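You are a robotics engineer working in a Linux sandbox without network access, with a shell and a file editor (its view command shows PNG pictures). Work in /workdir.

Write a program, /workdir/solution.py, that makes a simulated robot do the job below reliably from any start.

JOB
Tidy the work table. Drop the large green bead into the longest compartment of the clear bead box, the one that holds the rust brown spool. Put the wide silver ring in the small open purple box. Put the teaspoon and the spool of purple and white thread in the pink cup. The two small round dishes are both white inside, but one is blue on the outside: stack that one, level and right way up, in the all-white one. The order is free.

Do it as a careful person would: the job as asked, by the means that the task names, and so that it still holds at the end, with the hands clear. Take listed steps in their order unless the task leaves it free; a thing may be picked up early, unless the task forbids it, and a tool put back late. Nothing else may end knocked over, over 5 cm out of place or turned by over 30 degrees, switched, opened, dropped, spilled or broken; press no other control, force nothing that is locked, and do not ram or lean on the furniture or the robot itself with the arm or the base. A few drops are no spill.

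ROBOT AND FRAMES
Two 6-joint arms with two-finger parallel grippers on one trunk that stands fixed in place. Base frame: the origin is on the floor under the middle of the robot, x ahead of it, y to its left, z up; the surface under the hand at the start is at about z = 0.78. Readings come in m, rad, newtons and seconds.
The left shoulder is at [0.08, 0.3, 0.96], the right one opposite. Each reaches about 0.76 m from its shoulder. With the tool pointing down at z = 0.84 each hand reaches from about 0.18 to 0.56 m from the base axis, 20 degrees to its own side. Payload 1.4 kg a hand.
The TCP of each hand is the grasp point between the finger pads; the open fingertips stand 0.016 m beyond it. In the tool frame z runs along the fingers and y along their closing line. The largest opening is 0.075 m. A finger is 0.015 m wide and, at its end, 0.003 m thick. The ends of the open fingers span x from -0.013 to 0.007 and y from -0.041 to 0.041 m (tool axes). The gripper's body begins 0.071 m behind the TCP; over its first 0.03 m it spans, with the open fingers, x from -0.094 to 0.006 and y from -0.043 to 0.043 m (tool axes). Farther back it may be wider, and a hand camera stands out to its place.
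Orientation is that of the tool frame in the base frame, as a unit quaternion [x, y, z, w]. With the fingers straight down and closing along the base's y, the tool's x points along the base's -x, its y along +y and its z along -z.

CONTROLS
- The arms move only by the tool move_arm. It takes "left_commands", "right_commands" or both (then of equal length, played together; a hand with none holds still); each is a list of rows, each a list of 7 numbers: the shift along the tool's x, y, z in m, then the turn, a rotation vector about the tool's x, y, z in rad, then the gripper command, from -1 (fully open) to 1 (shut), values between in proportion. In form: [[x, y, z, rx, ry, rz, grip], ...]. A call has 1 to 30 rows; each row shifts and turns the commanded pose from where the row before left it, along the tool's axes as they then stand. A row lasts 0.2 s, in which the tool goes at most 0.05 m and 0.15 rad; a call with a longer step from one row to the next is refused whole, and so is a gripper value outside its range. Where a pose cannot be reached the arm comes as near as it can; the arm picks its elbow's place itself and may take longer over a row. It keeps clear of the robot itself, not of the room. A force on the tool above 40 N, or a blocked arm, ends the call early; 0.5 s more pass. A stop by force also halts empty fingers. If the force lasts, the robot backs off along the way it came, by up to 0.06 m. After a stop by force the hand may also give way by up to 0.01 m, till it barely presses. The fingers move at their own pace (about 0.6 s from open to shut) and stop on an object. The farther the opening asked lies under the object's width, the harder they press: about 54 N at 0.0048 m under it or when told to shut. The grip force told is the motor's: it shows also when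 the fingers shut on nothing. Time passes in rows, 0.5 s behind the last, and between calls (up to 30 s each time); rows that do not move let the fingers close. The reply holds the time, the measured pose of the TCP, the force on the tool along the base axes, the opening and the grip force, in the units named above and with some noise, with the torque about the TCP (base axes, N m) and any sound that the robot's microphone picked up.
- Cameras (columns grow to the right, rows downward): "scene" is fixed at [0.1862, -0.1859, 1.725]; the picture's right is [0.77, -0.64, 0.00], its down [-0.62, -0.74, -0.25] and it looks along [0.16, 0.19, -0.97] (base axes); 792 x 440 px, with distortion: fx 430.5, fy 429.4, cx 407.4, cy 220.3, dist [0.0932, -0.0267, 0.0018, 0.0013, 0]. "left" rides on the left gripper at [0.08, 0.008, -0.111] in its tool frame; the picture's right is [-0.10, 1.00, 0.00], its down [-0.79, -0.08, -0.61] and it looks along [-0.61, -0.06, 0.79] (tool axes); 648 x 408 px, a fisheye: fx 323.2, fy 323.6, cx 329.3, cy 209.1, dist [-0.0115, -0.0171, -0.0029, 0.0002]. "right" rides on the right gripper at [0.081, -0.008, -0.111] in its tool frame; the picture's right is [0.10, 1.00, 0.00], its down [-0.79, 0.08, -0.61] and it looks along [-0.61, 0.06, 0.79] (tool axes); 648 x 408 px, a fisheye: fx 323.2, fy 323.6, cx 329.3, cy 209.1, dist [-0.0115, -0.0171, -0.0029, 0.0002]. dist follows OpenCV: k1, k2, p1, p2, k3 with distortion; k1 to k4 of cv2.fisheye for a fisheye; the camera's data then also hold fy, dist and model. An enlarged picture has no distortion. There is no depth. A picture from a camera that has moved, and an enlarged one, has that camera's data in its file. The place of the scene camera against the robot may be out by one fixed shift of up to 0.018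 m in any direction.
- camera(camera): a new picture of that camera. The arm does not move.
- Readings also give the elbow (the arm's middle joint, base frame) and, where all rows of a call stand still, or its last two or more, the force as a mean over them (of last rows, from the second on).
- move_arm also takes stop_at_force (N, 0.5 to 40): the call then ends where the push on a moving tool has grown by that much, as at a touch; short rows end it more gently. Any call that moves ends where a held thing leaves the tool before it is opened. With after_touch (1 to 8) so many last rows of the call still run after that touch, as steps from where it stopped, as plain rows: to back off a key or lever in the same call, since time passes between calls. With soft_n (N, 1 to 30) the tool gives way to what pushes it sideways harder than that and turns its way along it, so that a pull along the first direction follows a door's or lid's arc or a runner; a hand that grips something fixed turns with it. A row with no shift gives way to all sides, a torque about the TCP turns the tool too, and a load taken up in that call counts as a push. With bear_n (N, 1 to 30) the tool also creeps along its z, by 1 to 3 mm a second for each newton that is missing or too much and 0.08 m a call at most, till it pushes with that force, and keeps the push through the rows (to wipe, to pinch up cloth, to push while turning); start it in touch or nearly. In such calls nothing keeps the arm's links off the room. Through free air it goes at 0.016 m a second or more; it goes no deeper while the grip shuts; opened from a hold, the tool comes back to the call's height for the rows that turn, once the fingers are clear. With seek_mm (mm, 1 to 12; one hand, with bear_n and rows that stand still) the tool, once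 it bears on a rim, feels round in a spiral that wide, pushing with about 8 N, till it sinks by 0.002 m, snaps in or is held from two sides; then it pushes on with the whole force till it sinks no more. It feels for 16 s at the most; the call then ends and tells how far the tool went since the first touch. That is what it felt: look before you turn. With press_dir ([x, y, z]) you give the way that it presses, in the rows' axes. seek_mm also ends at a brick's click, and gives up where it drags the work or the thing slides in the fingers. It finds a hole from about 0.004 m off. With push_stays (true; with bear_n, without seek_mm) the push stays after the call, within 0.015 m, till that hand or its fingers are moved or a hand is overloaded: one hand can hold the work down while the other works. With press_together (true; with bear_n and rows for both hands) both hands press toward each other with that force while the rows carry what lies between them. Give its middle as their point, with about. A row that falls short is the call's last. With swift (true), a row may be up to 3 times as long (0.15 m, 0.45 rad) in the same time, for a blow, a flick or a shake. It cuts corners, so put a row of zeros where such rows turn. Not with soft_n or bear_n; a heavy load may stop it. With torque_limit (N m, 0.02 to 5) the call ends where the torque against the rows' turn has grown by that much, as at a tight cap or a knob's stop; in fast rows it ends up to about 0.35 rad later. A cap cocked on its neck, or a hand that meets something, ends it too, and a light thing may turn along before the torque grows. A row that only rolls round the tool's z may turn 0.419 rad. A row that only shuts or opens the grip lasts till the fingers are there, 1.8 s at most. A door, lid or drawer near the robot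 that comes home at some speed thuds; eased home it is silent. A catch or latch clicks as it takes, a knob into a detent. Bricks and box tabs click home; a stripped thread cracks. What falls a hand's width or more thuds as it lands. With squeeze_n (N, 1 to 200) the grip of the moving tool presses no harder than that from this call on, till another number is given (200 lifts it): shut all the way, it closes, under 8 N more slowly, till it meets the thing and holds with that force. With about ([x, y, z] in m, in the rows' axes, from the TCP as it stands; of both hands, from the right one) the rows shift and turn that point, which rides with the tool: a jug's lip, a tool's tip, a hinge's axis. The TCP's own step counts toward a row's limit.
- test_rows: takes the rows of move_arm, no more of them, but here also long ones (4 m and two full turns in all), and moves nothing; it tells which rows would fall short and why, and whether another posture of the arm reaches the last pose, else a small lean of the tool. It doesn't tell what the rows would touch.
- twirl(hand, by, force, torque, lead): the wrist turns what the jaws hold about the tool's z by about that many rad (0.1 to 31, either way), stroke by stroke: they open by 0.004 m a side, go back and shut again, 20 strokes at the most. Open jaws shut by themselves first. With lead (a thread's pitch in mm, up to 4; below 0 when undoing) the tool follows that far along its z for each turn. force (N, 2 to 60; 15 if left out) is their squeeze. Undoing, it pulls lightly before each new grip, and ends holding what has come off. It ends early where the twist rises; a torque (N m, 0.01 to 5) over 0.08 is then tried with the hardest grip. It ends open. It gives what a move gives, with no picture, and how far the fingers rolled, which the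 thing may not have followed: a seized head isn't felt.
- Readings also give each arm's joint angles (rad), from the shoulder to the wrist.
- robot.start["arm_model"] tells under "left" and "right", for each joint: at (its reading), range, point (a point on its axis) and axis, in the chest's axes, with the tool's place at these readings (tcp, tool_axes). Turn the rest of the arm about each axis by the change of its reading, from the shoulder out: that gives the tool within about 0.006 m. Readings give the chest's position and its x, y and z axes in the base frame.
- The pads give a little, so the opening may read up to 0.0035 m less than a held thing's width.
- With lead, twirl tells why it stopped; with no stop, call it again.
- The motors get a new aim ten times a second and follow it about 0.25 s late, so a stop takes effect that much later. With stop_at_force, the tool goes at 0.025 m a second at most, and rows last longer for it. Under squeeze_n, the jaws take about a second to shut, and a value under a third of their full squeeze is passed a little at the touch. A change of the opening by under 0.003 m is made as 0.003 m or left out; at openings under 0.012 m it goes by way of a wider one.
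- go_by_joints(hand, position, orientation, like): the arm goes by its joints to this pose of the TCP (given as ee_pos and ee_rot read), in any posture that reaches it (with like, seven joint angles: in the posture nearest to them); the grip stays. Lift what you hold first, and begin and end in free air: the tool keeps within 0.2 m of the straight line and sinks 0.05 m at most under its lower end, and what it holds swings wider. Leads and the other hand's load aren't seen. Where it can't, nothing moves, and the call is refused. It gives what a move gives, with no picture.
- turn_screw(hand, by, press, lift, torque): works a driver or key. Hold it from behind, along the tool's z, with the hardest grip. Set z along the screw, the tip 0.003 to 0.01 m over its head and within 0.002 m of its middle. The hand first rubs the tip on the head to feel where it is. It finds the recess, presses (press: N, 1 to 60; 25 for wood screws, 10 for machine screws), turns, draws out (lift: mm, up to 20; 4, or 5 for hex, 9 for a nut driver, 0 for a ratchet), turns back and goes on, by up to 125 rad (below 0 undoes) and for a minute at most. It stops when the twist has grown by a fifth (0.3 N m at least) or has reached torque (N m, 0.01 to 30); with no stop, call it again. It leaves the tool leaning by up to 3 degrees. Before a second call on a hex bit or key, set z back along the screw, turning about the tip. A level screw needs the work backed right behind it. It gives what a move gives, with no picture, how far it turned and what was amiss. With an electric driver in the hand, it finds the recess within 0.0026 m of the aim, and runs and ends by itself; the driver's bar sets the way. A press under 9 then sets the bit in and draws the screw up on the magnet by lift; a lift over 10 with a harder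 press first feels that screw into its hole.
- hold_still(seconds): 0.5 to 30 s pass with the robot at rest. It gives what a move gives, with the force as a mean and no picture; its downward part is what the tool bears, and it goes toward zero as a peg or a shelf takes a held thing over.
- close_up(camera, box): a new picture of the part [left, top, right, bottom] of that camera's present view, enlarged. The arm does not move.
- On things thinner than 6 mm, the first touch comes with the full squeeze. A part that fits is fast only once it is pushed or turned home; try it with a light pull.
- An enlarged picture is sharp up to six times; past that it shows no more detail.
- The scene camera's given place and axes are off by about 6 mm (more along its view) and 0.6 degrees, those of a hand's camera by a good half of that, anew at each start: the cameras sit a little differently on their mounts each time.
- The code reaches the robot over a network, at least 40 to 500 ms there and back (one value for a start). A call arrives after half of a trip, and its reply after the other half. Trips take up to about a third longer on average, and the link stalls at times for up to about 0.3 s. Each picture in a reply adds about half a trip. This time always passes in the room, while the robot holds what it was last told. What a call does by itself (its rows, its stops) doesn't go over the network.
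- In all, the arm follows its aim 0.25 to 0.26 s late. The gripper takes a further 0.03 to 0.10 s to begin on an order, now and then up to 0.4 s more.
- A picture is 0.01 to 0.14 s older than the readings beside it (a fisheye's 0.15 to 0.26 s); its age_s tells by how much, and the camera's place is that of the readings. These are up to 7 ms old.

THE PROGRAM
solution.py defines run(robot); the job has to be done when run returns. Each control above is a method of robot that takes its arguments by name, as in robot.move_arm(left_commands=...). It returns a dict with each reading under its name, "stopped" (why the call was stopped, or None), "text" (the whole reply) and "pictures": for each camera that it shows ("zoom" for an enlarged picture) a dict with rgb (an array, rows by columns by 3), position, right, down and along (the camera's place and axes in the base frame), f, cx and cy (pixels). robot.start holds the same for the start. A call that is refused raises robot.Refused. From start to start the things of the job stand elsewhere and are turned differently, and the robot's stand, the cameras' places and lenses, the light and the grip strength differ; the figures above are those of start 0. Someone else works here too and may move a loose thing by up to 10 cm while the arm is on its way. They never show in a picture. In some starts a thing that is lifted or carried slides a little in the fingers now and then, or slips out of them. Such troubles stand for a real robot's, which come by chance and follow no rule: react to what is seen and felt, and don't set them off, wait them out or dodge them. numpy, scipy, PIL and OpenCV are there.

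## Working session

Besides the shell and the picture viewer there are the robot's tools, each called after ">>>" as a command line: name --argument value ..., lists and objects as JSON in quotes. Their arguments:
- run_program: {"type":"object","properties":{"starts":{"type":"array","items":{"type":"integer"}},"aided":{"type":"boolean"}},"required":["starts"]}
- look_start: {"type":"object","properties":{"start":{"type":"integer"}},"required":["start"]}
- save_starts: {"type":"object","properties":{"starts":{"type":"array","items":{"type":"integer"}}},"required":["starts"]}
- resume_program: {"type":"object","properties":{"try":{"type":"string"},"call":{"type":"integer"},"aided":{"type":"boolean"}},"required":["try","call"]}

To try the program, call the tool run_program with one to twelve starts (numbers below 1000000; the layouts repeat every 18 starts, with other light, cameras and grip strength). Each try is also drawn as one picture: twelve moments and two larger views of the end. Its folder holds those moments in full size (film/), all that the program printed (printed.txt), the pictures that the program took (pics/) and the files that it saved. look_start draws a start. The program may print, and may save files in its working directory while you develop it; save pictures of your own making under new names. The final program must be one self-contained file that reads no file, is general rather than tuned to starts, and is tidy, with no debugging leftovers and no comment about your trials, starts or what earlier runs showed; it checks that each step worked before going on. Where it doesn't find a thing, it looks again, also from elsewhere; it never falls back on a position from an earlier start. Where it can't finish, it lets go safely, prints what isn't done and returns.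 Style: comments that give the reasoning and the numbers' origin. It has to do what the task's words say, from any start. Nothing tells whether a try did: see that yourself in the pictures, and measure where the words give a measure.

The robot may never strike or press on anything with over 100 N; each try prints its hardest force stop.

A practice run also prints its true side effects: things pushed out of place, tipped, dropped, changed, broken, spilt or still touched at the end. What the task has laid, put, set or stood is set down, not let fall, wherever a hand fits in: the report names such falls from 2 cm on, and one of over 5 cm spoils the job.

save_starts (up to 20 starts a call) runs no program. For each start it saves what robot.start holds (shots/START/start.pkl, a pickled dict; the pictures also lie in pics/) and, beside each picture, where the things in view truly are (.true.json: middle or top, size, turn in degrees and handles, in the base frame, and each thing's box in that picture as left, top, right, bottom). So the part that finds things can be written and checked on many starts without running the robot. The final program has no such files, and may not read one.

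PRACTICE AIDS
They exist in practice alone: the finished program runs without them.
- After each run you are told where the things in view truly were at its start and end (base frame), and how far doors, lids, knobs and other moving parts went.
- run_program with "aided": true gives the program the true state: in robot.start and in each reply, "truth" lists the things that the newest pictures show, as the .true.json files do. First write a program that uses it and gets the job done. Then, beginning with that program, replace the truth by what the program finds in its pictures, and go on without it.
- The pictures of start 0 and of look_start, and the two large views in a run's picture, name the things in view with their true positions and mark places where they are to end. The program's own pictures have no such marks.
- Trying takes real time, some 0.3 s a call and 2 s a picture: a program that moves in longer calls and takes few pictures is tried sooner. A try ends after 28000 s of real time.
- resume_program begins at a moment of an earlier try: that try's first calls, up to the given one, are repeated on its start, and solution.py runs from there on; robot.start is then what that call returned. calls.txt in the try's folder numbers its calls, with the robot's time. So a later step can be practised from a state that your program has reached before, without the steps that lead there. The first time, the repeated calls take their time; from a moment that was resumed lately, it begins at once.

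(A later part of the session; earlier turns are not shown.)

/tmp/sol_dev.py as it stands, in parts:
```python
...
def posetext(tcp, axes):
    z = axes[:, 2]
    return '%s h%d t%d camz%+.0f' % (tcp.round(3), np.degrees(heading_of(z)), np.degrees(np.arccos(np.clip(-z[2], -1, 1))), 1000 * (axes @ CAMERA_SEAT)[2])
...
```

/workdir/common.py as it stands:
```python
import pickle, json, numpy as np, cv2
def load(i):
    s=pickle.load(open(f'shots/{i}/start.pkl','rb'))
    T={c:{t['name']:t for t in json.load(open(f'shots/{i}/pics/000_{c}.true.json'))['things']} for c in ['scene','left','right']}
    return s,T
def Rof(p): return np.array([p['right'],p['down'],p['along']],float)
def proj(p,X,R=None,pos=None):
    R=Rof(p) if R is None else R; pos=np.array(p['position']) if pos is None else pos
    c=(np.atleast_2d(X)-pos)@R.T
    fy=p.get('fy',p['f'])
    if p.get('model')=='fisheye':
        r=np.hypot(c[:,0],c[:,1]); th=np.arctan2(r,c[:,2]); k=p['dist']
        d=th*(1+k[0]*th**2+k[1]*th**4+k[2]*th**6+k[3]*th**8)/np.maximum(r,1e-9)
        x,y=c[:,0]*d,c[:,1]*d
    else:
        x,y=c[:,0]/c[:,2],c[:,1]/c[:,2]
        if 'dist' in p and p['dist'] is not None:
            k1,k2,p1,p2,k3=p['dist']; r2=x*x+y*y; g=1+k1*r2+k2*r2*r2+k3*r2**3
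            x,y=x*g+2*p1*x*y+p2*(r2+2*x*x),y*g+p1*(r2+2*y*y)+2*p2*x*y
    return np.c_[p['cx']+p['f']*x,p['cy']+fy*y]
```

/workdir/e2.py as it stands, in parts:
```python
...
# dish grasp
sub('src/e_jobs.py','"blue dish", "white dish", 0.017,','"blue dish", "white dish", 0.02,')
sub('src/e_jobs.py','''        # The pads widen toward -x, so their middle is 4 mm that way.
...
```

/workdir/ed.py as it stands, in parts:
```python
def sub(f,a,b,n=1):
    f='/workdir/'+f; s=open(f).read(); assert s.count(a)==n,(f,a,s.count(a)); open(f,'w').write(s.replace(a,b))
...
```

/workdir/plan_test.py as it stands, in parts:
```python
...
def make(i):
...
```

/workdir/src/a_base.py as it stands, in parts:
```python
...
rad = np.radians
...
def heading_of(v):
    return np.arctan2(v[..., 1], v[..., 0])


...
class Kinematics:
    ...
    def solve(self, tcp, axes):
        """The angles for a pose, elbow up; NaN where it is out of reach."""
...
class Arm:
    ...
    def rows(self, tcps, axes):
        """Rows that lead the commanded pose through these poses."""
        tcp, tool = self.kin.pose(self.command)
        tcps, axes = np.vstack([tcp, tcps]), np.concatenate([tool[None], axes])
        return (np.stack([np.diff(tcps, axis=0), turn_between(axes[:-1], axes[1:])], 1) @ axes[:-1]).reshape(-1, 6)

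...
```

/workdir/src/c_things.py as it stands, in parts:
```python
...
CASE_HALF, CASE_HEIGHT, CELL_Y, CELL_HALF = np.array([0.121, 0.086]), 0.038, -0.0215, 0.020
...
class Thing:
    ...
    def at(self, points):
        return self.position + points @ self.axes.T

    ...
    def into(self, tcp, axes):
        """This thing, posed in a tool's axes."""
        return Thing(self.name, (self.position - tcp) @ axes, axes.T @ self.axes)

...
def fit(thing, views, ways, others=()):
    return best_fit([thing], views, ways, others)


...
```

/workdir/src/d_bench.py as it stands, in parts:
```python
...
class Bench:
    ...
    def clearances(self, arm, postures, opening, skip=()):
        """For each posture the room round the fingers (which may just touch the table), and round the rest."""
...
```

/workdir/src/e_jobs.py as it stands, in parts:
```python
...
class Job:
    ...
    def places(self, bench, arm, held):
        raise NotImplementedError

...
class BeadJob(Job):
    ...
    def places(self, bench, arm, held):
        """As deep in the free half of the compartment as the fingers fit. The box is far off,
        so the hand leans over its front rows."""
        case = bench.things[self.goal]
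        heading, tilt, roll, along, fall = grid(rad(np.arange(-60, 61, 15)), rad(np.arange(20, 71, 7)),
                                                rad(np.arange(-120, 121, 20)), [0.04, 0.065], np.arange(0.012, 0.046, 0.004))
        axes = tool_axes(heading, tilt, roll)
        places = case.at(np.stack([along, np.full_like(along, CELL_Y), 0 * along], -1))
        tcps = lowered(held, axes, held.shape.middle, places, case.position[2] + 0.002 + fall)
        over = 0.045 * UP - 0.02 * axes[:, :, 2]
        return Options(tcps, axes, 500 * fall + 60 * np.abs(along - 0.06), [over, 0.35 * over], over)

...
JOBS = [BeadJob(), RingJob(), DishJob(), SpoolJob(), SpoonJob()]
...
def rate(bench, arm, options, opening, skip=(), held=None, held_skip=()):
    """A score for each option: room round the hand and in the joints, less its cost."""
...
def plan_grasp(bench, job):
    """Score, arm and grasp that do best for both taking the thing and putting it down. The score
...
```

```bash
cd /workdir && cat dev/log.py dev/full.py off.py ed.py plan_test.py tv.sh show.py; ls runs | tail -30
```

```text
# ---- development only
import pickle, time, traceback
LOG = []
class Logged:
    def __init__(s, robot):
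        s._r = robot; s.start = robot.start; s.Refused = robot.Refused; s.n = 0; s.truth = {}
        s.note_truth(robot.start)
        LOG.append(('start', 0, {}, s.strip(robot.start)))
    def note_truth(s, r):
        t = r.get('truth')
        if t:
            for k in (t['things'] if isinstance(t, dict) and 'things' in t else t):
                if isinstance(k, dict): s.truth[k['name']] = k
    def strip(s, r):
        d = {k: v for k, v in r.items() if k not in ('pictures',)}
        d['pictures'] = {c: {k: v for k, v in p.items() if k != 'rgb'} for c, p in r.get('pictures', {}).items()}
        return d
    def __getattr__(s, name):
        f = getattr(s._r, name)
        def call(**kw):
            r = f(**kw); s.n += 1; s.note_truth(r)
            LOG.append((name, s.n, kw, s.strip(r)))
            return r
        return call
def note(*a):
    LOG.append(('note', 0, {}, a))
def dev_run(robot, body):
    R = Logged(robot); t0 = time.process_time()
    try: body(R)
    except Exception: print(traceback.format_exc()[-900:])
    finally:
        pickle.dump(LOG, open('log.pkl', 'wb')); print('calls', R.n, 'cpu %.0f' % (time.process_time() - t0))
TRACE = open('trace.txt', 'w')
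NAMES={'large green ceramic bead':'bead','wide silver ring':'ring','flat bracelet box':'purple box','long cell of the bead box':'bead box','bead spoon':'spoon','weighing cup':'cup','spool of purple and white waxed thread':'spool','dish for finished pieces':'blue dish','trinket dish':'white dish'}
DEV = {}
def tr(*a):
    R = DEV['R']; t = next((l[3]['t'] for l in LOG[::-1] if l[0] != 'note' and 't' in l[3]), 0)
    pics = sum(l[0] == 'camera' for l in LOG)
    print('%3d p%d %5.1f' % (R.n, pics, t), *a, file=TRACE, flush=True)
def mm(v): return '(' + ' '.join('%.1f' % (1000 * x) for x in v) + ')'
def vs_truth(th):
    T = {NAMES.get(k): v for k, v in DEV['R'].truth.items()}
    p = th.at(np.array([0, CELL_Y, 0])) if th.name == 'bead box' else th.middle
    s = '%s %s c%.2f s%.2f' % (th.name, p.round(3), th.contrast, th.seen)
    if th.name in T:
        t = T[th.name]; P = th.shape.period
        s += ' err' + mm(p - np.array(t.get('centre') or t['top']))
        if P: s += ' %.0f' % np.degrees((heading_of(th.axes[:, 0]) - rad(t['yaw']) + P / 2) % P - P / 2)
    return s
def wrap_fn(owner, name, after=None, before=None):
    f = owner[name] if isinstance(owner, dict) else getattr(owner, name)
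    def g(*a, **k):
        if before: before(*a, **k)
        t0 = time.process_time()
        try: r = f(*a, **k)
        except Setback as e:
            if not getattr(e, 'told', 0): tr('SETBACK in', name, e); e.told = 1
            raise
        DEV['dt'] = time.process_time() - t0
        if after: after(r, *a, **k)
        return r
    if isinstance(owner, dict): owner[name] = g
    else: setattr(owner, name, g)
def posetext(tcp, axes):
    z = axes[:, 2]
    return '%s h%d t%d camz%+.0f' % (tcp.round(3), np.degrees(heading_of(z)), np.degrees(np.arccos(np.clip(-z[2], -1, 1))), 1000 * (axes @ CAMERA_SEAT)[2])
def snap(bench):
    return dict(things={n: (t.position, t.axes) for n, t in bench.things.items()},
                held={a.name: (a.held.name, a.held.position, a.held.axes) for a in bench.arms if a.held})
def after_survey(r, b):
    for th in b.things.values(): tr('survey', vs_truth(th))
    pickle.dump(dict(cal=[(a.offsets, a.mount, a.kin.shift) for a in b.arms], slabs=[s and vars(s) for s in (b.mat, b.scale)], clutter=b.clutter.astype(np.float32), **snap(b)), open('bench.pkl', 'wb'))
G = globals()
wrap_fn(Bench, '__init__', lambda r, b, robot: DEV.update(B=b))
wrap_fn(Bench, 'survey', after_survey)
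wrap_fn(Bench, 'follow_up', lambda r, b, n, *a, **k: tr('follow_up', r, vs_truth(b.things[n]) if n in b.things else n))
wrap_fn(Bench, 'find_again', lambda r, b, n: tr('found', r, vs_truth(b.things[n]) if n in b.things else n), lambda b, n, *a: tr('find_again', n))
wrap_fn(Bench, 'travel', lambda r, b, a, g, *x: r or tr('NO WAY', a.name, posetext(*a.kin.pose(g))))
wrap_fn(Arm, 'look', lambda r, a: a.grain and (note('play', r.play), tr('  look', a.name[0], mm(a.pose[0] - a.kin.pose(a.read_angles + a.offsets)[0]))), lambda a: note('state', snap(DEV['B'])))
wrap_fn(Arm, 'advance', lambda r, a, *x, **k: tr('  adv' if r else 'BLOCKED', a.name[0], mm(a.miss), 'lead', mm(a.kin.pose(a.command)[0] - a.kin.pose(a.aim)[0]), 'z%.4f' % a.pose[0][2], 'F', np.round(a.readings[a.name + '_ft_force'])))
wrap_fn(Arm, 'allows', lambda r, a, p: r or tr('DISALLOWED', a.name, posetext(*a.kin.pose(p[-1])), LOG[-1][3].get('text', '')[:200].replace(chr(10), ' ')))
wrap_fn(Arm, 'set_opening', lambda r, a, *x, **k: tr('  opening', a.name[0], x, a.opening, a.readings[a.name + '_grip_force'], a.pose[0].round(4)))
wrap_fn(G, 'plan_grasp', lambda r, b, j, *a: tr('GRASP' if not any(x.held for x in b.arms) else '  prospect', j.name, '%.0f' % r[0], r[1] and r[1].name, r[1] and posetext(r[2].tcps, r[2].axes), 'cpu%.0f' % DEV['dt']))
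def after_place(r, b, arm, j, held, *a):
    if arm.held is held and r[1] is not None:
        th = held.out_of(r[1].tcps, r[1].axes)
        tr('PLACE', j.name, '%.0f' % r[0], posetext(r[1].tcps, r[1].axes), 'low%.3f' % th.at(th.shape.points)[:, 2].min(), 'held', mm(held.middle), held.axes[:, 0].round(2), held.axes[:, 2].round(2), 'c%.2f' % held.contrast, 'open', arm.opening, vs_truth(arm.carried()).split('err')[-1])
wrap_fn(G, 'plan_place', after_place)
wrap_fn(G, 'is_done', lambda r, b, j, *a: tr('DONE', j.name, r, vs_truth(b.things[j.name]) if j.name in b.things else ''))
for n_ in ('take', 'put', 'lay_down', 'close_in'): wrap_fn(G, n_)
_run = run
def run(robot):
    def body(R):
        DEV['R'] = R; _run(R)
    dev_run(robot, body)

def before_let_go(bench, arm, *a):
    if DEV['R'].truth: DEV['R'].camera(camera=arm.name)
    th = arm.carried()
    tr('RELEASE', vs_truth(th), 'low%.3f' % th.at(th.shape.points)[:, 2].min(), 'tilt', DEV['R'].truth.get({v: k for k, v in NAMES.items()}[th.name], {}).get('tilt'))
wrap_fn(G, 'let_go', None, before_let_go)
def in_hand_after(r, j, b, arm, v, beside):
    if r is not None: tr('HOLD', 'moved %.1f' % (1000 * apart(arm.carried(), r)), 'turn %.1f' % np.degrees(np.linalg.norm(turn_between(arm.carried().axes, r.axes))), vs_truth(r), 'tilt %.0f' % np.degrees(np.arccos(r.axes[2, 2])), DEV['R'].truth.get({v: k for k, v in NAMES.items()}[r.name], {}).get('tilt'))
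    elif j.name != 'spoon' or len(beside) > 2: tr('HOLD unseen', j.name)
for c_ in (DishJob, SpoolJob, SpoonJob): wrap_fn(c_, 'in_hand', in_hand_after)
wrap_fn(Bench, 'notice_changes', lambda r, b, *a: [tr('NOTICED', vs_truth(t)) for n, t in b.things.items() if t is not DEV['nb'].get(n)], lambda b, *a: DEV.update(nb=dict(b.things)))
"""offline: load a logged run and rebuild arms/views"""
import pickle, glob, sys, time, cv2, numpy as np
from mont import mont
def source():
    return ''.join(open(f).read() for f in sorted(glob.glob('/workdir/src/[a-j]_*.py')))
exec(compile(source(),'sol','exec'))
NAMES={'large green ceramic bead':'bead','wide silver ring':'ring','flat bracelet box':'box','long cell of the bead box':'cell','bead spoon':'spoon','weighing cup':'cup','spool of purple and white waxed thread':'spool','dish for finished pieces':'blue','trinket dish':'white'}
class Fake:
    class Refused(Exception): pass
    def __init__(s,st): s.start=st
def truth_of(r):
    t=r.get('truth') or []
    if isinstance(t,dict): t=t.get('things',t)
    return {NAMES.get(k['name'],k['name']):k for k in t}
def load_run(d,limit=None):
    log=pickle.load(open(d+'/log.pkl','rb')); rd=dict(log[0][3]); rb=Fake(log[0][3])
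    arms={n:Arm(rb,n,rd) for n in('left','right')}; views=[]; T=truth_of(log[0][3])
    files=sorted((f for f in glob.glob(d+'/pics/*.png') if not f.split('/')[-1].startswith('000') and not f.endswith('scene.png') and not f.endswith('zoom.png')),key=lambda f:int(f.split('/')[-1].split('_')[0]))
    k=0
    for name,n,kw,r in log[1:]:
        if name=='note': continue
        if name=='camera':
            c=kw['camera']
            if c=='scene': continue
            p=dict(r['pictures'][c]); p['rgb']=cv2.imread(files[k])[...,::-1].copy()
            v=View(arms[c],p); v.file=files[k]; v.n=n; k+=1; T.update(truth_of(r)); v.truth=dict(T); views.append(v)
            if limit and k>=limit: break
        elif name in('move_arm','hold_still'): rd.update(r)
    return log,list(arms.values()),views,T
def pos(t): return np.array(t.get('centre') or t['top'])
def bgr(v): return np.ascontiguousarray(v.rgb[...,::-1])

def calibrated(d):
    import os
    log,arms,views,T=load_run(d,22); f=d+'/cal.pkl'
    if not os.path.exists(f):
        calibrate(arms,views); pickle.dump(([(a.offsets,a.mount,a.kin.shift) for a in arms],[v.play for v in views]),open(f,'wb'))
    A,P=pickle.load(open(f,'rb'))
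    for a,x in zip(arms,A): a.offsets,a.mount,a.kin.shift=x
    for v,p in zip(views,P): v.play=p; v.place()
    return log,arms,views,T
PAL=dict(wood=(60,110,140),white=(255,255,255),green=(0,255,0),pink=(190,160,255),mat=(160,0,160),rust=(0,60,255),purple=(200,0,80),spool=(255,200,0),navy=(255,0,0),yellow=(0,255,255),black=(40,40,40))
def classpic(v):
    return (np.clip(sum(v.colour(k)[...,None]*np.float32(c) for k,c in PAL.items()),0,255)*v.clear[...,None]).astype(np.uint8)

TN={'bead':'bead','ring':'ring','purple box':'box','cup':'cup','spool':'spool','spoon':'spoon','white dish':'white','blue dish':'blue','bead box':'cell'}
def err(th,T):
    t=T[TN[th.name]]; p=th.at(np.array([0,CELL_Y,0])) if th.name=='bead box' else th.middle
    e=(p-pos(t))*1000; e[2]=(th.position[2]-(t['foot_top_z'][0] if 'foot_top_z' in t else .784))*1000
    P=th.shape.period; dy=np.degrees((heading_of(th.axes[:,0])-rad(t['yaw'])+P/2)%P-P/2) if P else 0
    return '(%.1f %.1f %.1f|%.0f c%.2f s%.2f)'%(*e,dy,th.contrast,th.seen)
def draw(v,things,im=None):
    im=bgr(v) if im is None else im
    for th in things:
        for c in th.shape.layers:
            for s_,o in th.outlines(v,c): cv2.polylines(im,[np.round(o*8).astype(np.int32)],True,(0,0,255),1,cv2.LINE_AA,3)
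    return im

def bench_of(d):
    log,arms,views,T=calibrated(d); B=Bench(arms[0].robot); B.arms=arms
    for a in arms:
        q=posture(a,*PARKED); a.aim=q-a.zeros; a.readings[a.name+'_joint angles']=np.insert(a.aim,2,0)
    B.take_stock(views)
    return B,views,T
def clutter_pic(B):
    h=(B.clutter<0).sum(2); im=cv2.applyColorMap((h*20).clip(0,255).astype(np.uint8),cv2.COLORMAP_JET); im[h==0]=255
    im=cv2.resize(im,None,fx=6,fy=6,interpolation=cv2.INTER_NEAREST)
    for th in B.things.values():
        p=(th.at(th.shape.points)[:,:2]-REACH_LOW)/VOXEL*6+3; cv2.polylines(im,[cv2.convexHull(p[:,::-1].astype(np.int32))],True,(0,0,0))
    return im

def replay(d,first=22,only=None):
    """bench with the run's calibration; views[k] (k = picture number p) carry .things/.held/.truth as they were"""
    log=pickle.load(open(d+'/log.pkl','rb')); S=pickle.load(open(d+'/bench.pkl','rb')); B=Bench(Fake(log[0][3])); rd=B.arms[0].readings
    arms={a.name:a for a in B.arms}
    for a,x in zip(B.arms,S['cal']): a.offsets,a.mount,a.kin.shift=x
    B.mat,B.scale=[mkslab(x) for x in S.get('slabs',(None,None))]; B.clutter=S['clutter']; B.things={n:Thing(n,*v) for n,v in S['things'].items()}
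    files=sorted((f for f in glob.glob(d+'/pics/*.png') if not f.split('/')[-1].startswith('000') and not f.endswith('scene.png') and not f.endswith('zoom.png')),key=lambda f:int(f.split('/')[-1].split('_')[0]))
    k=0; views={}; T=truth_of(log[0][3]); st=None
    for name,n,kw,r in log[1:]:
        if name=='note':
            if r[0]=='state': st=r[1]
            if r[0]=='play' and k in views:
                v=views[k]; v.play=r[1]; v.place(); v.arm.play=r[1]; v.held={x[0]:Thing(*x).out_of(*arms[a].pose) for a,x in st['held'].items()}
            if r[0]=='play': arms[c].play=r[1]
        elif name=='camera':
            c=kw['camera']; T.update(truth_of(r)); k+=1
            if (k>first and (only is None or k in only)) or arms[c].wood is None:
                p=dict(r['pictures'][c]); p['rgb']=cv2.imread(files[k-1])[...,::-1].copy()
                v=View(arms[c],p); v.file=files[k-1]; v.n=n; v.k=k; v.truth=dict(T)
                v.things={n:Thing(n,*x) for n,x in st['things'].items()}
                v.held={x[0]:Thing(*x).out_of(*arms[a].pose) for a,x in st['held'].items()}
                v.held_own={x[0]:(arms[a],arms[a].pose,Thing(*x)) for a,x in st['held'].items()}
                v.readings=dict(rd)
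                if k>first: views[k]=v
        elif name in('move_arm','hold_still'): rd.update(r)
    return B,views
def crop(im,c,h=100,s=2):
    x,y=map(int,c); im=cv2.copyMakeBorder(im,h,h,h,h,0); x=min(max(x,0),im.shape[1]-2*h); y=min(max(y,0),im.shape[0]-2*h)
    return cv2.resize(im[y:y+2*h,x:x+2*h],None,fx=s,fy=s,interpolation=cv2.INTER_CUBIC)

def mkslab(x):
    if x is None: return None
    s=Slab.__new__(Slab); s.__dict__.update(x); return s

def parked_bench(d):
    B,V=replay(d,0,[])
    for a in B.arms:
        a.play=np.zeros(6); q=posture(a,*PARKED); a.aim=a.command=q-a.zeros; a.readings[a.name+'_joint angles']=np.insert(a.aim,2,0)
    B.first_things=list(B.things.values())
    return B
def sub(f,a,b,n=1):
    f='/workdir/'+f; s=open(f).read(); assert s.count(a)==n,(f,a,s.count(a)); open(f,'w').write(s.replace(a,b))
def between(f,a,b,new):
    f='/workdir/'+f; s=open(f).read(); i=s.index(a); j=s.index(b,i) if b else len(s); open(f,'w').write(s[:i]+new+s[j:])
exec(open('off.py').read())
from common import load
import copy
def describe(arm,o):
    z=o.axes[:,2]; q=arm.kin.solve(o.tcps,o.axes); f,r=B.clearances(arm,q[None],0.03 if not hasattr(describe,'op') else describe.op,describe.skip)
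    return 'z%.3f h%d t%d camz%+.0f sl%.2f f%.0f r%.0f'%(o.tcps[2],np.degrees(heading_of(z)),np.degrees(np.arccos(np.clip(-z[2],-1,1))),1000*(o.axes@CAMERA_SEAT)[2],arm.slack(q),f[0]*1e3,r[0]*1e3)
def make(i):
    s,TT=load(i); T={}
    for c in TT: T.update({NAMES.get(k,k):v for k,v in TT[c].items()})
    B=Bench(Fake(s))
    for a in B.arms:
        q=posture(a,*PARKED); a.aim=q-a.zeros; a.readings[a.name+'_joint angles']=np.insert(a.aim,2,0)
    for n,k in TN.items():
        t=T[k]; p=pos(t).copy(); p[2]=t['foot_top_z'][0] if 'foot_top_z' in t else .784; R=turn(rad(t['yaw'])*UP) if SHAPES[n].period else np.eye(3)
        if n=='bead box': p=p-R@[0,CELL_Y,0]
        B.things[n]=Thing(n,p,R)
    c=B.things['blue dish'].position; B.scale=mkslab(dict(middle=c+[-.018,0,.0005],half=np.array([.11,.085]),axes=np.eye(3)))
    B.mat=mkslab(dict(middle=np.array([c[0]+.0,c[1]+.29,MAT]),half=np.array([.125,.39]),axes=np.eye(3))); B.first_things=list(B.things.values())
    lp=plane_points(REACH_LOW,REACH_HIGH,VOXEL,TABLE); P=lp[:,:,None]+np.arange(0,.18,VOXEL)[:,None]*UP-c*[1,1,0]
    taken=((np.hypot(P[...,0]-.03,P[...,1]+.205)<.076)&(P[...,2]<.9))|((abs(P[...,0]+.06)<.035)&(abs(P[...,1]+.205)<.04)&(P[...,2]<.84))
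    B.clutter=distance_transform_edt(~taken)*VOXEL-VOXEL/2
    return B
for i in map(int,sys.argv[2:]):
    B=make(i)
    for job in JOBS:
        t=time.time()
        if job.name[:3] not in sys.argv[1] and sys.argv[1]!='all':
            if job.name=='spool':
                R=turn([0,-np.pi/2,0]); B.things['spool']=Thing('spool',B.things['cup'].at(np.array([.0,0,CUP_FLOOR+SPOOL_HALF]))-R@SHAPES['spool'].middle,R)
            elif job.name!='spoon': B.things.pop(job.name)
            continue
        tot,arm,g=plan_grasp(B,job)
        if g is None: print(i,job.name,'NO GRASP'); continue
        if tot<-500:
            arm.held=B.things.pop(job.name).into(g.tcps,g.axes); arm.taken_at=(g.tcps,g.axes,arm.held); o=plan_laying(B,arm,job)
            B.things[job.name]=th=arm.held.out_of(o.tcps,o.axes); arm.held=None; B.laid_anew.add(job.name)
            tot,arm,g2=plan_grasp(B,job); print(i,job.name,'RELAY',(o.tcps-g.tcps).round(2),np.degrees(turn_between(g.axes,o.axes)[2]).round(),round(tot)); g=g2
        held=B.things[job.name].into(g.tcps,g.axes); sc,p=plan_place(B,arm,job,held)
        describe.skip=(job.name,); describe.op=job.opening; a=describe(arm,g); describe.op=job.width[1]+.006
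        th=held.out_of(p.tcps,p.axes); low=th.at(th.shape.points)[:,2].min()
        print(i,job.name[:5],arm.name[0],a,'->',describe(arm,p),'low%.3f sc%.0f tot%.0f %.0fs'%(low,sc,tot,time.time()-t))
        B.things.pop(job.name)
        if job.name=='spool':
            R=turn([0,-np.pi/2,0]); B.things['spool']=Thing('spool',B.things['cup'].at(np.array([.0,0,CUP_FLOOR+SPOOL_HALF]))-R@SHAPES['spool'].middle,R)
#!/bin/bash
f=runs/$1/trace.txt
[ -f $f ] || f=$(ls runs/$1*/trace.txt | head -1)
sed -n "/${2:-GRASP}/,/${3:-zzzz}/p" $f | grep -v -E "  adv|  look|  opening . \\(0.0[0-7][0-9]|${X:-zzzz}" | cut -c1-${W:-170}
"""show.py run out-cols k k k[:colour] ..."""
exec(open('off.py').read())
d=glob.glob('runs/'+sys.argv[1]+'*')[0]; ks=[a.split(':') for a in sys.argv[3:]]
B,V=replay(d,0,[int(k[0]) for k in ks]); ims=[]
for k in ks:
    v=V[int(k[0])]
    if len(k)==1: ims.append(draw(v,[*v.things.values(),*v.held.values()]))
    elif k[1]=='raw': ims.append(bgr(v))
    elif k[1]=='c': ims.append(classpic(v))
    else: ims.append(cv2.cvtColor((np.clip(v.colour(k[1]),0,1)*v.clear*255).astype(np.uint8),cv2.COLOR_GRAY2BGR))
mont(ims,int(sys.argv[2]),'v/s.png',1 if int(sys.argv[2])<3 else 0.75,sys.argv[3:])
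022_start15
022_start16
022_start17
022_start5
022_start9
023_start0
023_start10
023_start3
023_start7
024_start10
024_start16
024_start3
025_start0
025_start7
026_start58
026_start59
026_start60
026_start61
026_start62
026_start63
027_start61
028_start64
028_start65
028_start66
028_start67
028_start68
028_start69
028_start70
028_start71
028_start79
```

```bash
cd /workdir && cp -r src src_bak_028 && python3 - <<'E'
from ed import *
sub('src/e_jobs.py','''        """As deep in the free half of the compartment as the fingers fit. The box is far off,
        so the hand leans over its front rows."""''','''        """As deep in the free half of the compartment as the fingers fit. The box is far off, so the hand
        leans over its front rows; but with one finger under the bead, that would stay on it."""''')
sub('src/e_jobs.py','''[0.04, 0.065], np.arange(0.012, 0.046, 0.004))''','''[0.04, 0.065], np.arange(0.012, 0.062, 0.004))''')
sub('src/e_jobs.py','''[over, 0.35 * over], over)''','''[over, 0.35 * over], over)[np.abs(axes[:, 2, 1]) < 0.55]''')
E
time python3 plan_test.py bea $(seq 0 17)
```

```text
0 bead l z0.797 h0 t0 camz+111 sl0.58 f9 r51 -> z0.828 h-29 t48 camz+18 sl0.26 f6 r39 low0.814 sc-11 tot-5 3s
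1 bead l z0.797 h0 t0 camz+111 sl0.26 f11 r24 -> z0.831 h-29 t54 camz+2 sl0.30 f7 r27 low0.818 sc-11 tot-7 2s
2 bead l z0.797 h0 t0 camz+111 sl0.38 f11 r55 -> z0.845 h-29 t69 camz-30 sl0.07 f11 r5 low0.834 sc-33 tot-28 0s
3 bead l z0.798 h-29 t23 camz+69 sl0.49 f11 r41 -> z0.842 h-15 t54 camz+13 sl0.04 f8 r30 low0.826 sc-20 tot-17 1s
4 bead l z0.797 h0 t0 camz+111 sl0.39 f11 r55 -> z0.831 h-29 t54 camz+2 sl0.30 f7 r27 low0.818 sc-11 tot-6 4s
5 bead l z0.798 h-29 t23 camz+69 sl0.43 f11 r55 -> z0.830 h-29 t54 camz+2 sl0.14 f6 r26 low0.814 sc-13 tot-10 2s
6 bead l z0.797 h0 t0 camz+111 sl0.34 f11 r54 -> z0.831 h-29 t54 camz+2 sl0.30 f7 r27 low0.818 sc-11 tot-6 3s
7 bead l z0.798 h0 t34 camz+47 sl0.38 f11 r24 -> z0.845 h-14 t62 camz-14 sl0.14 f11 r23 low0.830 sc-21 tot-19 1s
8 bead l z0.797 h0 t0 camz+111 sl0.42 f11 r54 -> z0.842 h-29 t62 camz-14 sl0.15 f8 r20 low0.830 sc-22 tot-17 1s
9 bead l z0.797 h0 t0 camz+111 sl0.33 f8 r55 -> z0.831 h-29 t54 camz+2 sl0.14 f7 r27 low0.818 sc-14 tot-9 2s
10 bead l z0.797 h0 t0 camz+111 sl0.50 f11 r51 -> z0.842 h-29 t62 camz-14 sl0.15 f8 r20 low0.830 sc-22 tot-17 1s
11 bead l z0.797 h0 t0 camz+111 sl0.52 f11 r55 -> z0.828 h-29 t48 camz+18 sl0.26 f6 r39 low0.814 sc-11 tot-5 3s
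12 bead l z0.797 h0 t0 camz+111 sl0.47 f11 r53 -> z0.825 h-45 t41 camz+44 sl0.23 f6 r36 low0.810 sc-9 tot-3 4s
13 bead l z0.798 h-14 t34 camz+47 sl0.23 f11 r32 -> z0.844 h-14 t69 camz-30 sl0.09 f13 r4 low0.830 sc-31 tot-31 0s
14 bead l z0.797 h0 t0 camz+111 sl0.44 f11 r55 -> z0.831 h-29 t54 camz+2 sl0.09 f7 r27 low0.818 sc-16 tot-10 1s
15 bead l z0.798 h-29 t23 camz+69 sl0.41 f9 r52 -> z0.830 h-29 t54 camz+2 sl0.10 f6 r26 low0.814 sc-15 tot-12 1s
16 bead r z0.797 h0 t0 camz+111 sl0.42 f11 r26 -> z0.821 h45 t41 camz+44 sl0.19 f5 r33 low0.806 sc-10 tot-4 4s
17 bead l z0.798 h-29 t23 camz+69 sl0.40 f11 r55 -> z0.847 h-14 t69 camz-30 sl0.09 f16 r8 low0.834 sc-32 tot-29 0s
real	0m34.766s
user	0m43.148s
sys	0m0.091s
```

```bash
cd /workdir && cat > t37.py <<'E'
import sys
sys.argv=['x','none']
exec(open('plan_test.py').read())
for i in (2,13,17,7,3):
    B=make(i); job=JOBS[0]; case=B.things['bead box']
    if i==2: print(B.arms[0].kin.limits)
    print(i,'case',case.position.round(3),np.degrees(heading_of(case.axes[:,0])).round(), 'cell free',case.at(np.array([.06,CELL_Y,0])).round(3))
    tot,arm,g=plan_grasp(B,job); held=B.things['bead'].into(g.tcps,g.axes)
    o=job.places(B,arm,held); sc=rate(B,arm,o,job.width[1]+.006,('bead',),held,('bead','bead box'))
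    for k in np.argsort(-sc)[:8]:
        if np.isfinite(sc[k]):
            q=arm.kin.solve(o.tcps[k],o.axes[k]); f,r=B.clearances(arm,q[None],.027,('bead',))
            print('   ',round(sc[k]),posetext(o.tcps[k],o.axes[k]) if 0 else o.tcps[k].round(3),'tilt',np.degrees(np.arccos(-o.axes[k][2,2])).round(),'cy',o.axes[k][2,1].round(2),'q',q.round(2),'f',(f*1e3).round(),'r',(r*1e3).round())
E
python3 t37.py
```

```text
[[-2.58309  3.01942]
 [-1.53589  2.05949]
 [ 0.03491  3.05433]
 [-1.53589  1.53589]
 [ 0.03491  3.10669]
 [-2.05949  2.05949]]
2 case [0.782 0.1   0.784] -90.0 cell free [0.76  0.04  0.784]
    -33 [0.752 0.066 0.845] tilt 69.0 cy 0.32 q [ 0.3   1.31  0.73 -0.09  1.37 -0.43] f [11.] r [5.]
    -33 [0.752 0.066 0.849] tilt 69.0 cy 0.32 q [ 0.3   1.31  0.73 -0.09  1.37 -0.43] f [15.] r [9.]
    -33 [0.752 0.066 0.853] tilt 69.0 cy 0.32 q [ 0.3   1.3   0.72 -0.08  1.37 -0.43] f [19.] r [13.]
    -33 [0.752 0.066 0.857] tilt 69.0 cy 0.32 q [ 0.3   1.29  0.72 -0.07  1.37 -0.43] f [22.] r [17.]
    -34 [0.75  0.063 0.845] tilt 69.0 cy 0.32 q [ 0.37  1.33  0.7  -0.09  1.67 -0.31] f [12.] r [5.]
    -34 [0.75  0.063 0.849] tilt 69.0 cy 0.32 q [ 0.37  1.32  0.7  -0.08  1.67 -0.31] f [15.] r [9.]
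    -34 [0.75  0.063 0.853] tilt 69.0 cy 0.32 q [ 0.37  1.31  0.7  -0.07  1.67 -0.31] f [19.] r [13.]
    -34 [0.75  0.063 0.857] tilt 69.0 cy 0.32 q [ 0.37  1.31  0.7  -0.06  1.67 -0.31] f [23.] r [17.]
13 case [0.782 0.1   0.784] -90.0 cell free [0.76  0.04  0.784]
    -31 [0.749 0.063 0.844] tilt 69.0 cy -0.32 q [ 0.32  1.3   0.77 -0.13  1.63  0.37] f [13.] r [4.]
    -31 [0.749 0.063 0.848] tilt 69.0 cy -0.32 q [ 0.32  1.29  0.77 -0.12  1.63  0.37] f [17.] r [8.]
    -31 [0.749 0.063 0.852] tilt 69.0 cy -0.32 q [ 0.32  1.28  0.76 -0.11  1.63  0.37] f [21.] r [12.]
    -31 [0.749 0.063 0.856] tilt 69.0 cy -0.32 q [ 0.32  1.28  0.76 -0.1   1.63  0.37] f [24.] r [16.]
    -31 [0.749 0.063 0.86 ] tilt 69.0 cy -0.32 q [ 0.32  1.27  0.76 -0.09  1.63  0.37] f [27.] r [20.]
    -31 [0.75  0.066 0.844] tilt 69.0 cy 0.32 q [ 0.31  1.3   0.75 -0.11  1.37 -0.43] f [10.] r [4.]
    -32 [0.75  0.066 0.848] tilt 69.0 cy 0.32 q [ 0.31  1.3   0.75 -0.1   1.37 -0.43] f [14.] r [8.]
    -32 [0.75  0.066 0.852] tilt 69.0 cy 0.32 q [ 0.31  1.29  0.75 -0.09  1.37 -0.43] f [17.] r [12.]
17 case [0.782 0.1   0.784] -90.0 cell free [0.76  0.04  0.784]
    -32 [0.749 0.063 0.847] tilt 69.0 cy -0.32 q [ 0.32  1.29  0.77 -0.12  1.63  0.37] f [16.] r [8.]
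    -32 [0.749 0.063 0.851] tilt 69.0 cy -0.32 q [ 0.32  1.28  0.77 -0.11  1.63  0.37] f [20.] r [12.]
    -32 [0.749 0.063 0.855] tilt 69.0 cy -0.32 q [ 0.32  1.28  0.76 -0.1   1.63  0.37] f [24.] r [16.]
    -32 [0.749 0.063 0.859] tilt 69.0 cy -0.32 q [ 0.32  1.27  0.76 -0.09  1.63  0.37] f [27.] r [20.]
    -32 [0.75  0.066 0.847] tilt 69.0 cy 0.32 q [ 0.31  1.3   0.75 -0.1   1.37 -0.43] f [13.] r [8.]
    -32 [0.75  0.066 0.851] tilt 69.0 cy 0.32 q [ 0.31  1.29  0.75 -0.09  1.37 -0.43] f [16.] r [12.]
    -32 [0.75  0.066 0.855] tilt 69.0 cy 0.32 q [ 0.31  1.28  0.75 -0.08  1.37 -0.43] f [20.] r [16.]
    -32 [0.75  0.066 0.859] tilt 69.0 cy 0.32 q [ 0.31  1.28  0.75 -0.08  1.37 -0.43] f [24.] r [20.]
7 case [0.782 0.2   0.784] -90.0 cell free [0.76  0.14  0.784]
    -21 [0.75  0.163 0.845] tilt 62.0 cy 0.3 q [ 0.21  1.19  0.87 -0.    1.52 -0.37] f [11.] r [23.]
    -21 [0.75  0.138 0.845] tilt 62.0 cy 0.3 q [ 0.25  1.23  0.79  0.03  1.56 -0.35] f [11.] r [23.]
    -21 [0.749 0.16  0.841] tilt 62.0 cy -0.3 q [0.22 1.2  0.86 0.   1.76 0.45] f [9.] r [19.]
    -21 [0.749 0.16  0.845] tilt 62.0 cy -0.3 q [0.22 1.2  0.86 0.01 1.76 0.45] f [13.] r [23.]
    -21 [0.75  0.138 0.841] tilt 62.0 cy -0.3 q [0.2  1.25 0.78 0.03 1.51 0.32] f [11.] r [19.]
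    -21 [0.749 0.135 0.841] tilt 62.0 cy -0.3 q [0.26 1.24 0.78 0.05 1.8  0.47] f [9.] r [19.]
    -21 [0.75  0.138 0.845] tilt 62.0 cy -0.3 q [0.2  1.24 0.78 0.04 1.51 0.32] f [15.] r [23.]
    -21 [0.749 0.135 0.845] tilt 62.0 cy -0.3 q [0.26 1.24 0.78 0.06 1.8  0.47] f [13.] r [23.]
3 case [0.731 0.05  0.784] -90.0 cell free [ 0.71  -0.01   0.784]
    -20 [0.7   0.012 0.842] tilt 55.0 cy -0.53 q [0.41 1.26 0.68 0.25 1.69 0.78] f [8.] r [30.]
    -21 [0.701 0.015 0.844] tilt 62.0 cy 0.3 q [ 0.42  1.18  0.9  -0.02  1.48 -0.4 ] f [10.] r [23.]
    -21 [0.7   0.013 0.84 ] tilt 62.0 cy -0.3 q [ 0.43  1.19  0.9  -0.02  1.72  0.43] f [11.] r [19.]
    -21 [0.7   0.013 0.844] tilt 62.0 cy -0.3 q [ 0.43  1.18  0.89 -0.01  1.72  0.43] f [14.] r [23.]
    -21 [0.701 0.015 0.836] tilt 62.0 cy -0.3 q [ 0.37  1.22  0.85 -0.01  1.43  0.28] f [10.] r [15.]
    -21 [0.701 0.015 0.84 ] tilt 62.0 cy -0.3 q [0.37 1.21 0.85 0.   1.43 0.28] f [13.] r [19.]
    -21 [0.701 0.015 0.844] tilt 62.0 cy -0.3 q [0.37 1.2  0.85 0.01 1.43 0.28] f [15.] r [23.]
    -21 [0.701 0.015 0.848] tilt 62.0 cy 0.3 q [ 0.42  1.17  0.89 -0.01  1.48 -0.4 ] f [13.] r [27.]
```

```bash
cd /workdir && python3 - <<'E'
from ed import *
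sub('src/e_jobs.py','''rad(np.arange(20, 71, 7)),
                                                rad(np.arange(-120, 121, 20)), [0.04, 0.065], np.arange(0.012, 0.062, 0.004))''','''rad(np.arange(25, 71, 5)),
                                                rad(np.arange(-90, 91, 15)), [0.04, 0.065], np.arange(0.012, 0.058, 0.004))''')
E
time python3 plan_test.py bea $(seq 0 17)
```

```text
0 bead l z0.797 h0 t0 camz+111 sl0.58 f9 r51 -> z0.832 h-14 t45 camz+24 sl0.23 f8 r48 low0.818 sc-11 tot-5 5s
1 bead l z0.797 h0 t0 camz+111 sl0.26 f11 r24 -> z0.827 h-45 t55 camz+7 sl0.22 f6 r26 low0.814 sc-11 tot-6 4s
2 bead l z0.797 h0 t0 camz+111 sl0.38 f11 r55 -> z0.845 h-29 t70 camz-27 sl0.10 f9 r9 low0.834 sc-31 tot-25 1s
3 bead l z0.798 h-29 t23 camz+69 sl0.49 f11 r41 -> z0.837 h-29 t59 camz-4 sl0.10 f8 r26 low0.822 sc-17 tot-14 2s
4 bead l z0.797 h0 t0 camz+111 sl0.39 f11 r55 -> z0.827 h-45 t55 camz+7 sl0.23 f6 r26 low0.814 sc-11 tot-5 6s
5 bead l z0.798 h-29 t23 camz+69 sl0.43 f11 r55 -> z0.834 h-14 t55 camz+0 sl0.22 f7 r28 low0.818 sc-12 tot-9 3s
6 bead l z0.797 h0 t0 camz+111 sl0.34 f11 r54 -> z0.827 h-45 t55 camz+7 sl0.23 f6 r26 low0.814 sc-11 tot-5 5s
7 bead l z0.798 h0 t34 camz+47 sl0.38 f11 r24 -> z0.841 h-15 t59 camz-4 sl0.06 f9 r30 low0.826 sc-19 tot-17 1s
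8 bead l z0.797 h0 t0 camz+111 sl0.42 f11 r54 -> z0.838 h-29 t59 camz-4 sl0.09 f10 r27 low0.826 sc-19 tot-13 2s
9 bead l z0.797 h0 t0 camz+111 sl0.33 f8 r55 -> z0.835 h-14 t55 camz+0 sl0.21 f9 r29 low0.822 sc-14 tot-9 3s
10 bead l z0.797 h0 t0 camz+111 sl0.50 f11 r51 -> z0.838 h-15 t59 camz-4 sl0.05 f6 r27 low0.826 sc-21 tot-16 2s
11 bead l z0.797 h0 t0 camz+111 sl0.52 f11 r55 -> z0.832 h-14 t45 camz+24 sl0.23 f8 r48 low0.818 sc-11 tot-5 5s
12 bead l z0.797 h0 t0 camz+111 sl0.47 f11 r53 -> z0.814 h-29 t34 camz+51 sl0.22 f2 r34 low0.798 sc-10 tot-4 7s
13 bead l z0.798 h-14 t34 camz+47 sl0.23 f11 r32 -> z0.847 h-29 t70 camz-27 sl0.12 f11 r12 low0.834 sc-29 tot-28 0s
14 bead l z0.797 h0 t0 camz+111 sl0.44 f11 r55 -> z0.835 h-14 t55 camz+0 sl0.13 f9 r29 low0.822 sc-16 tot-11 2s
15 bead l z0.798 h-29 t23 camz+69 sl0.41 f9 r52 -> z0.837 h-29 t59 camz-4 sl0.19 f8 r26 low0.822 sc-14 tot-11 2s
16 bead r z0.797 h0 t0 camz+111 sl0.42 f11 r26 -> z0.829 h29 t39 camz+40 sl0.23 f7 r44 low0.814 sc-10 tot-4 7s
17 bead l z0.798 h-29 t23 camz+69 sl0.40 f11 r55 -> z0.847 h-29 t70 camz-27 sl0.12 f10 r11 low0.834 sc-29 tot-26 0s
real	0m59.654s
user	1m8.066s
sys	0m0.130s
```

```bash
cd /workdir && python3 - <<'E'
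from ed import *
sub('src/e_jobs.py','''500 * fall + 60 * np.abs(along - 0.06)''','''300 * fall + 60 * np.abs(along - 0.06)''')
sub('src/e_jobs.py','''np.arange(0.012, 0.058, 0.004))''','''np.arange(0.02, 0.054, 0.004))''')
E
time python3 plan_test.py bea $(seq 0 17)
```

```text
0 bead l z0.797 h0 t0 camz+111 sl0.58 f9 r51 -> z0.832 h-14 t45 camz+24 sl0.23 f8 r48 low0.818 sc-4 tot1 5s
1 bead l z0.797 h0 t0 camz+111 sl0.26 f11 r24 -> z0.832 h-29 t50 camz+12 sl0.22 f8 r38 low0.818 sc-5 tot0 4s
2 bead l z0.797 h0 t0 camz+111 sl0.38 f11 r55 -> z0.849 h-29 t70 camz-27 sl0.10 f13 r13 low0.838 sc-20 tot-15 0s
3 bead l z0.798 h-90 t11 camz+125 sl0.34 f11 r55 -> z0.838 h-29 t59 camz-4 sl0.09 f9 r27 low0.826 sc-11 tot-7 1s
4 bead l z0.797 h0 t0 camz+111 sl0.39 f11 r55 -> z0.832 h-29 t50 camz+12 sl0.22 f8 r38 low0.818 sc-5 tot1 5s
5 bead l z0.798 h-29 t23 camz+69 sl0.43 f11 r55 -> z0.837 h-29 t59 camz-4 sl0.22 f8 r26 low0.822 sc-6 tot-3 2s
6 bead l z0.797 h0 t0 camz+111 sl0.34 f11 r54 -> z0.832 h-29 t50 camz+12 sl0.22 f8 r38 low0.818 sc-5 tot1 4s
7 bead l z0.798 h0 t34 camz+47 sl0.38 f11 r24 -> z0.848 h0 t65 camz-16 sl0.17 f13 r25 low0.834 sc-11 tot-9 1s
8 bead l z0.797 h0 t0 camz+111 sl0.42 f11 r54 -> z0.838 h-29 t59 camz-4 sl0.09 f10 r27 low0.826 sc-11 tot-5 1s
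9 bead l z0.797 h0 t0 camz+111 sl0.33 f8 r55 -> z0.835 h-14 t55 camz+0 sl0.21 f9 r29 low0.822 sc-7 tot-2 2s
10 bead l z0.797 h0 t0 camz+111 sl0.50 f11 r51 -> z0.849 h-14 t65 camz-16 sl0.14 f16 r26 low0.838 sc-12 tot-7 1s
11 bead l z0.797 h0 t0 camz+111 sl0.52 f11 r55 -> z0.832 h-14 t45 camz+24 sl0.23 f8 r48 low0.818 sc-4 tot1 5s
12 bead l z0.797 h0 t0 camz+111 sl0.47 f11 r53 -> z0.829 h0 t39 camz+34 sl0.25 f8 r53 low0.814 sc-4 tot1 7s
13 bead l z0.798 h-14 t34 camz+47 sl0.23 f11 r32 -> z0.851 h-29 t70 camz-27 sl0.12 f15 r16 low0.838 sc-19 tot-18 0s
14 bead l z0.797 h0 t0 camz+111 sl0.44 f11 r55 -> z0.838 h-29 t59 camz-4 sl0.19 f10 r27 low0.826 sc-9 tot-3 1s
15 bead l z0.798 h-29 t23 camz+69 sl0.41 f9 r52 -> z0.837 h-29 t59 camz-4 sl0.19 f8 r26 low0.822 sc-7 tot-4 2s
16 bead r z0.797 h0 t0 camz+111 sl0.42 f11 r26 -> z0.829 h29 t39 camz+40 sl0.23 f7 r44 low0.814 sc-4 tot1 8s
17 bead l z0.798 h-29 t23 camz+69 sl0.40 f11 r55 -> z0.851 h-29 t70 camz-27 sl0.12 f14 r15 low0.838 sc-19 tot-16 0s
real	0m52.033s
user	0m59.294s
sys	0m0.104s
```

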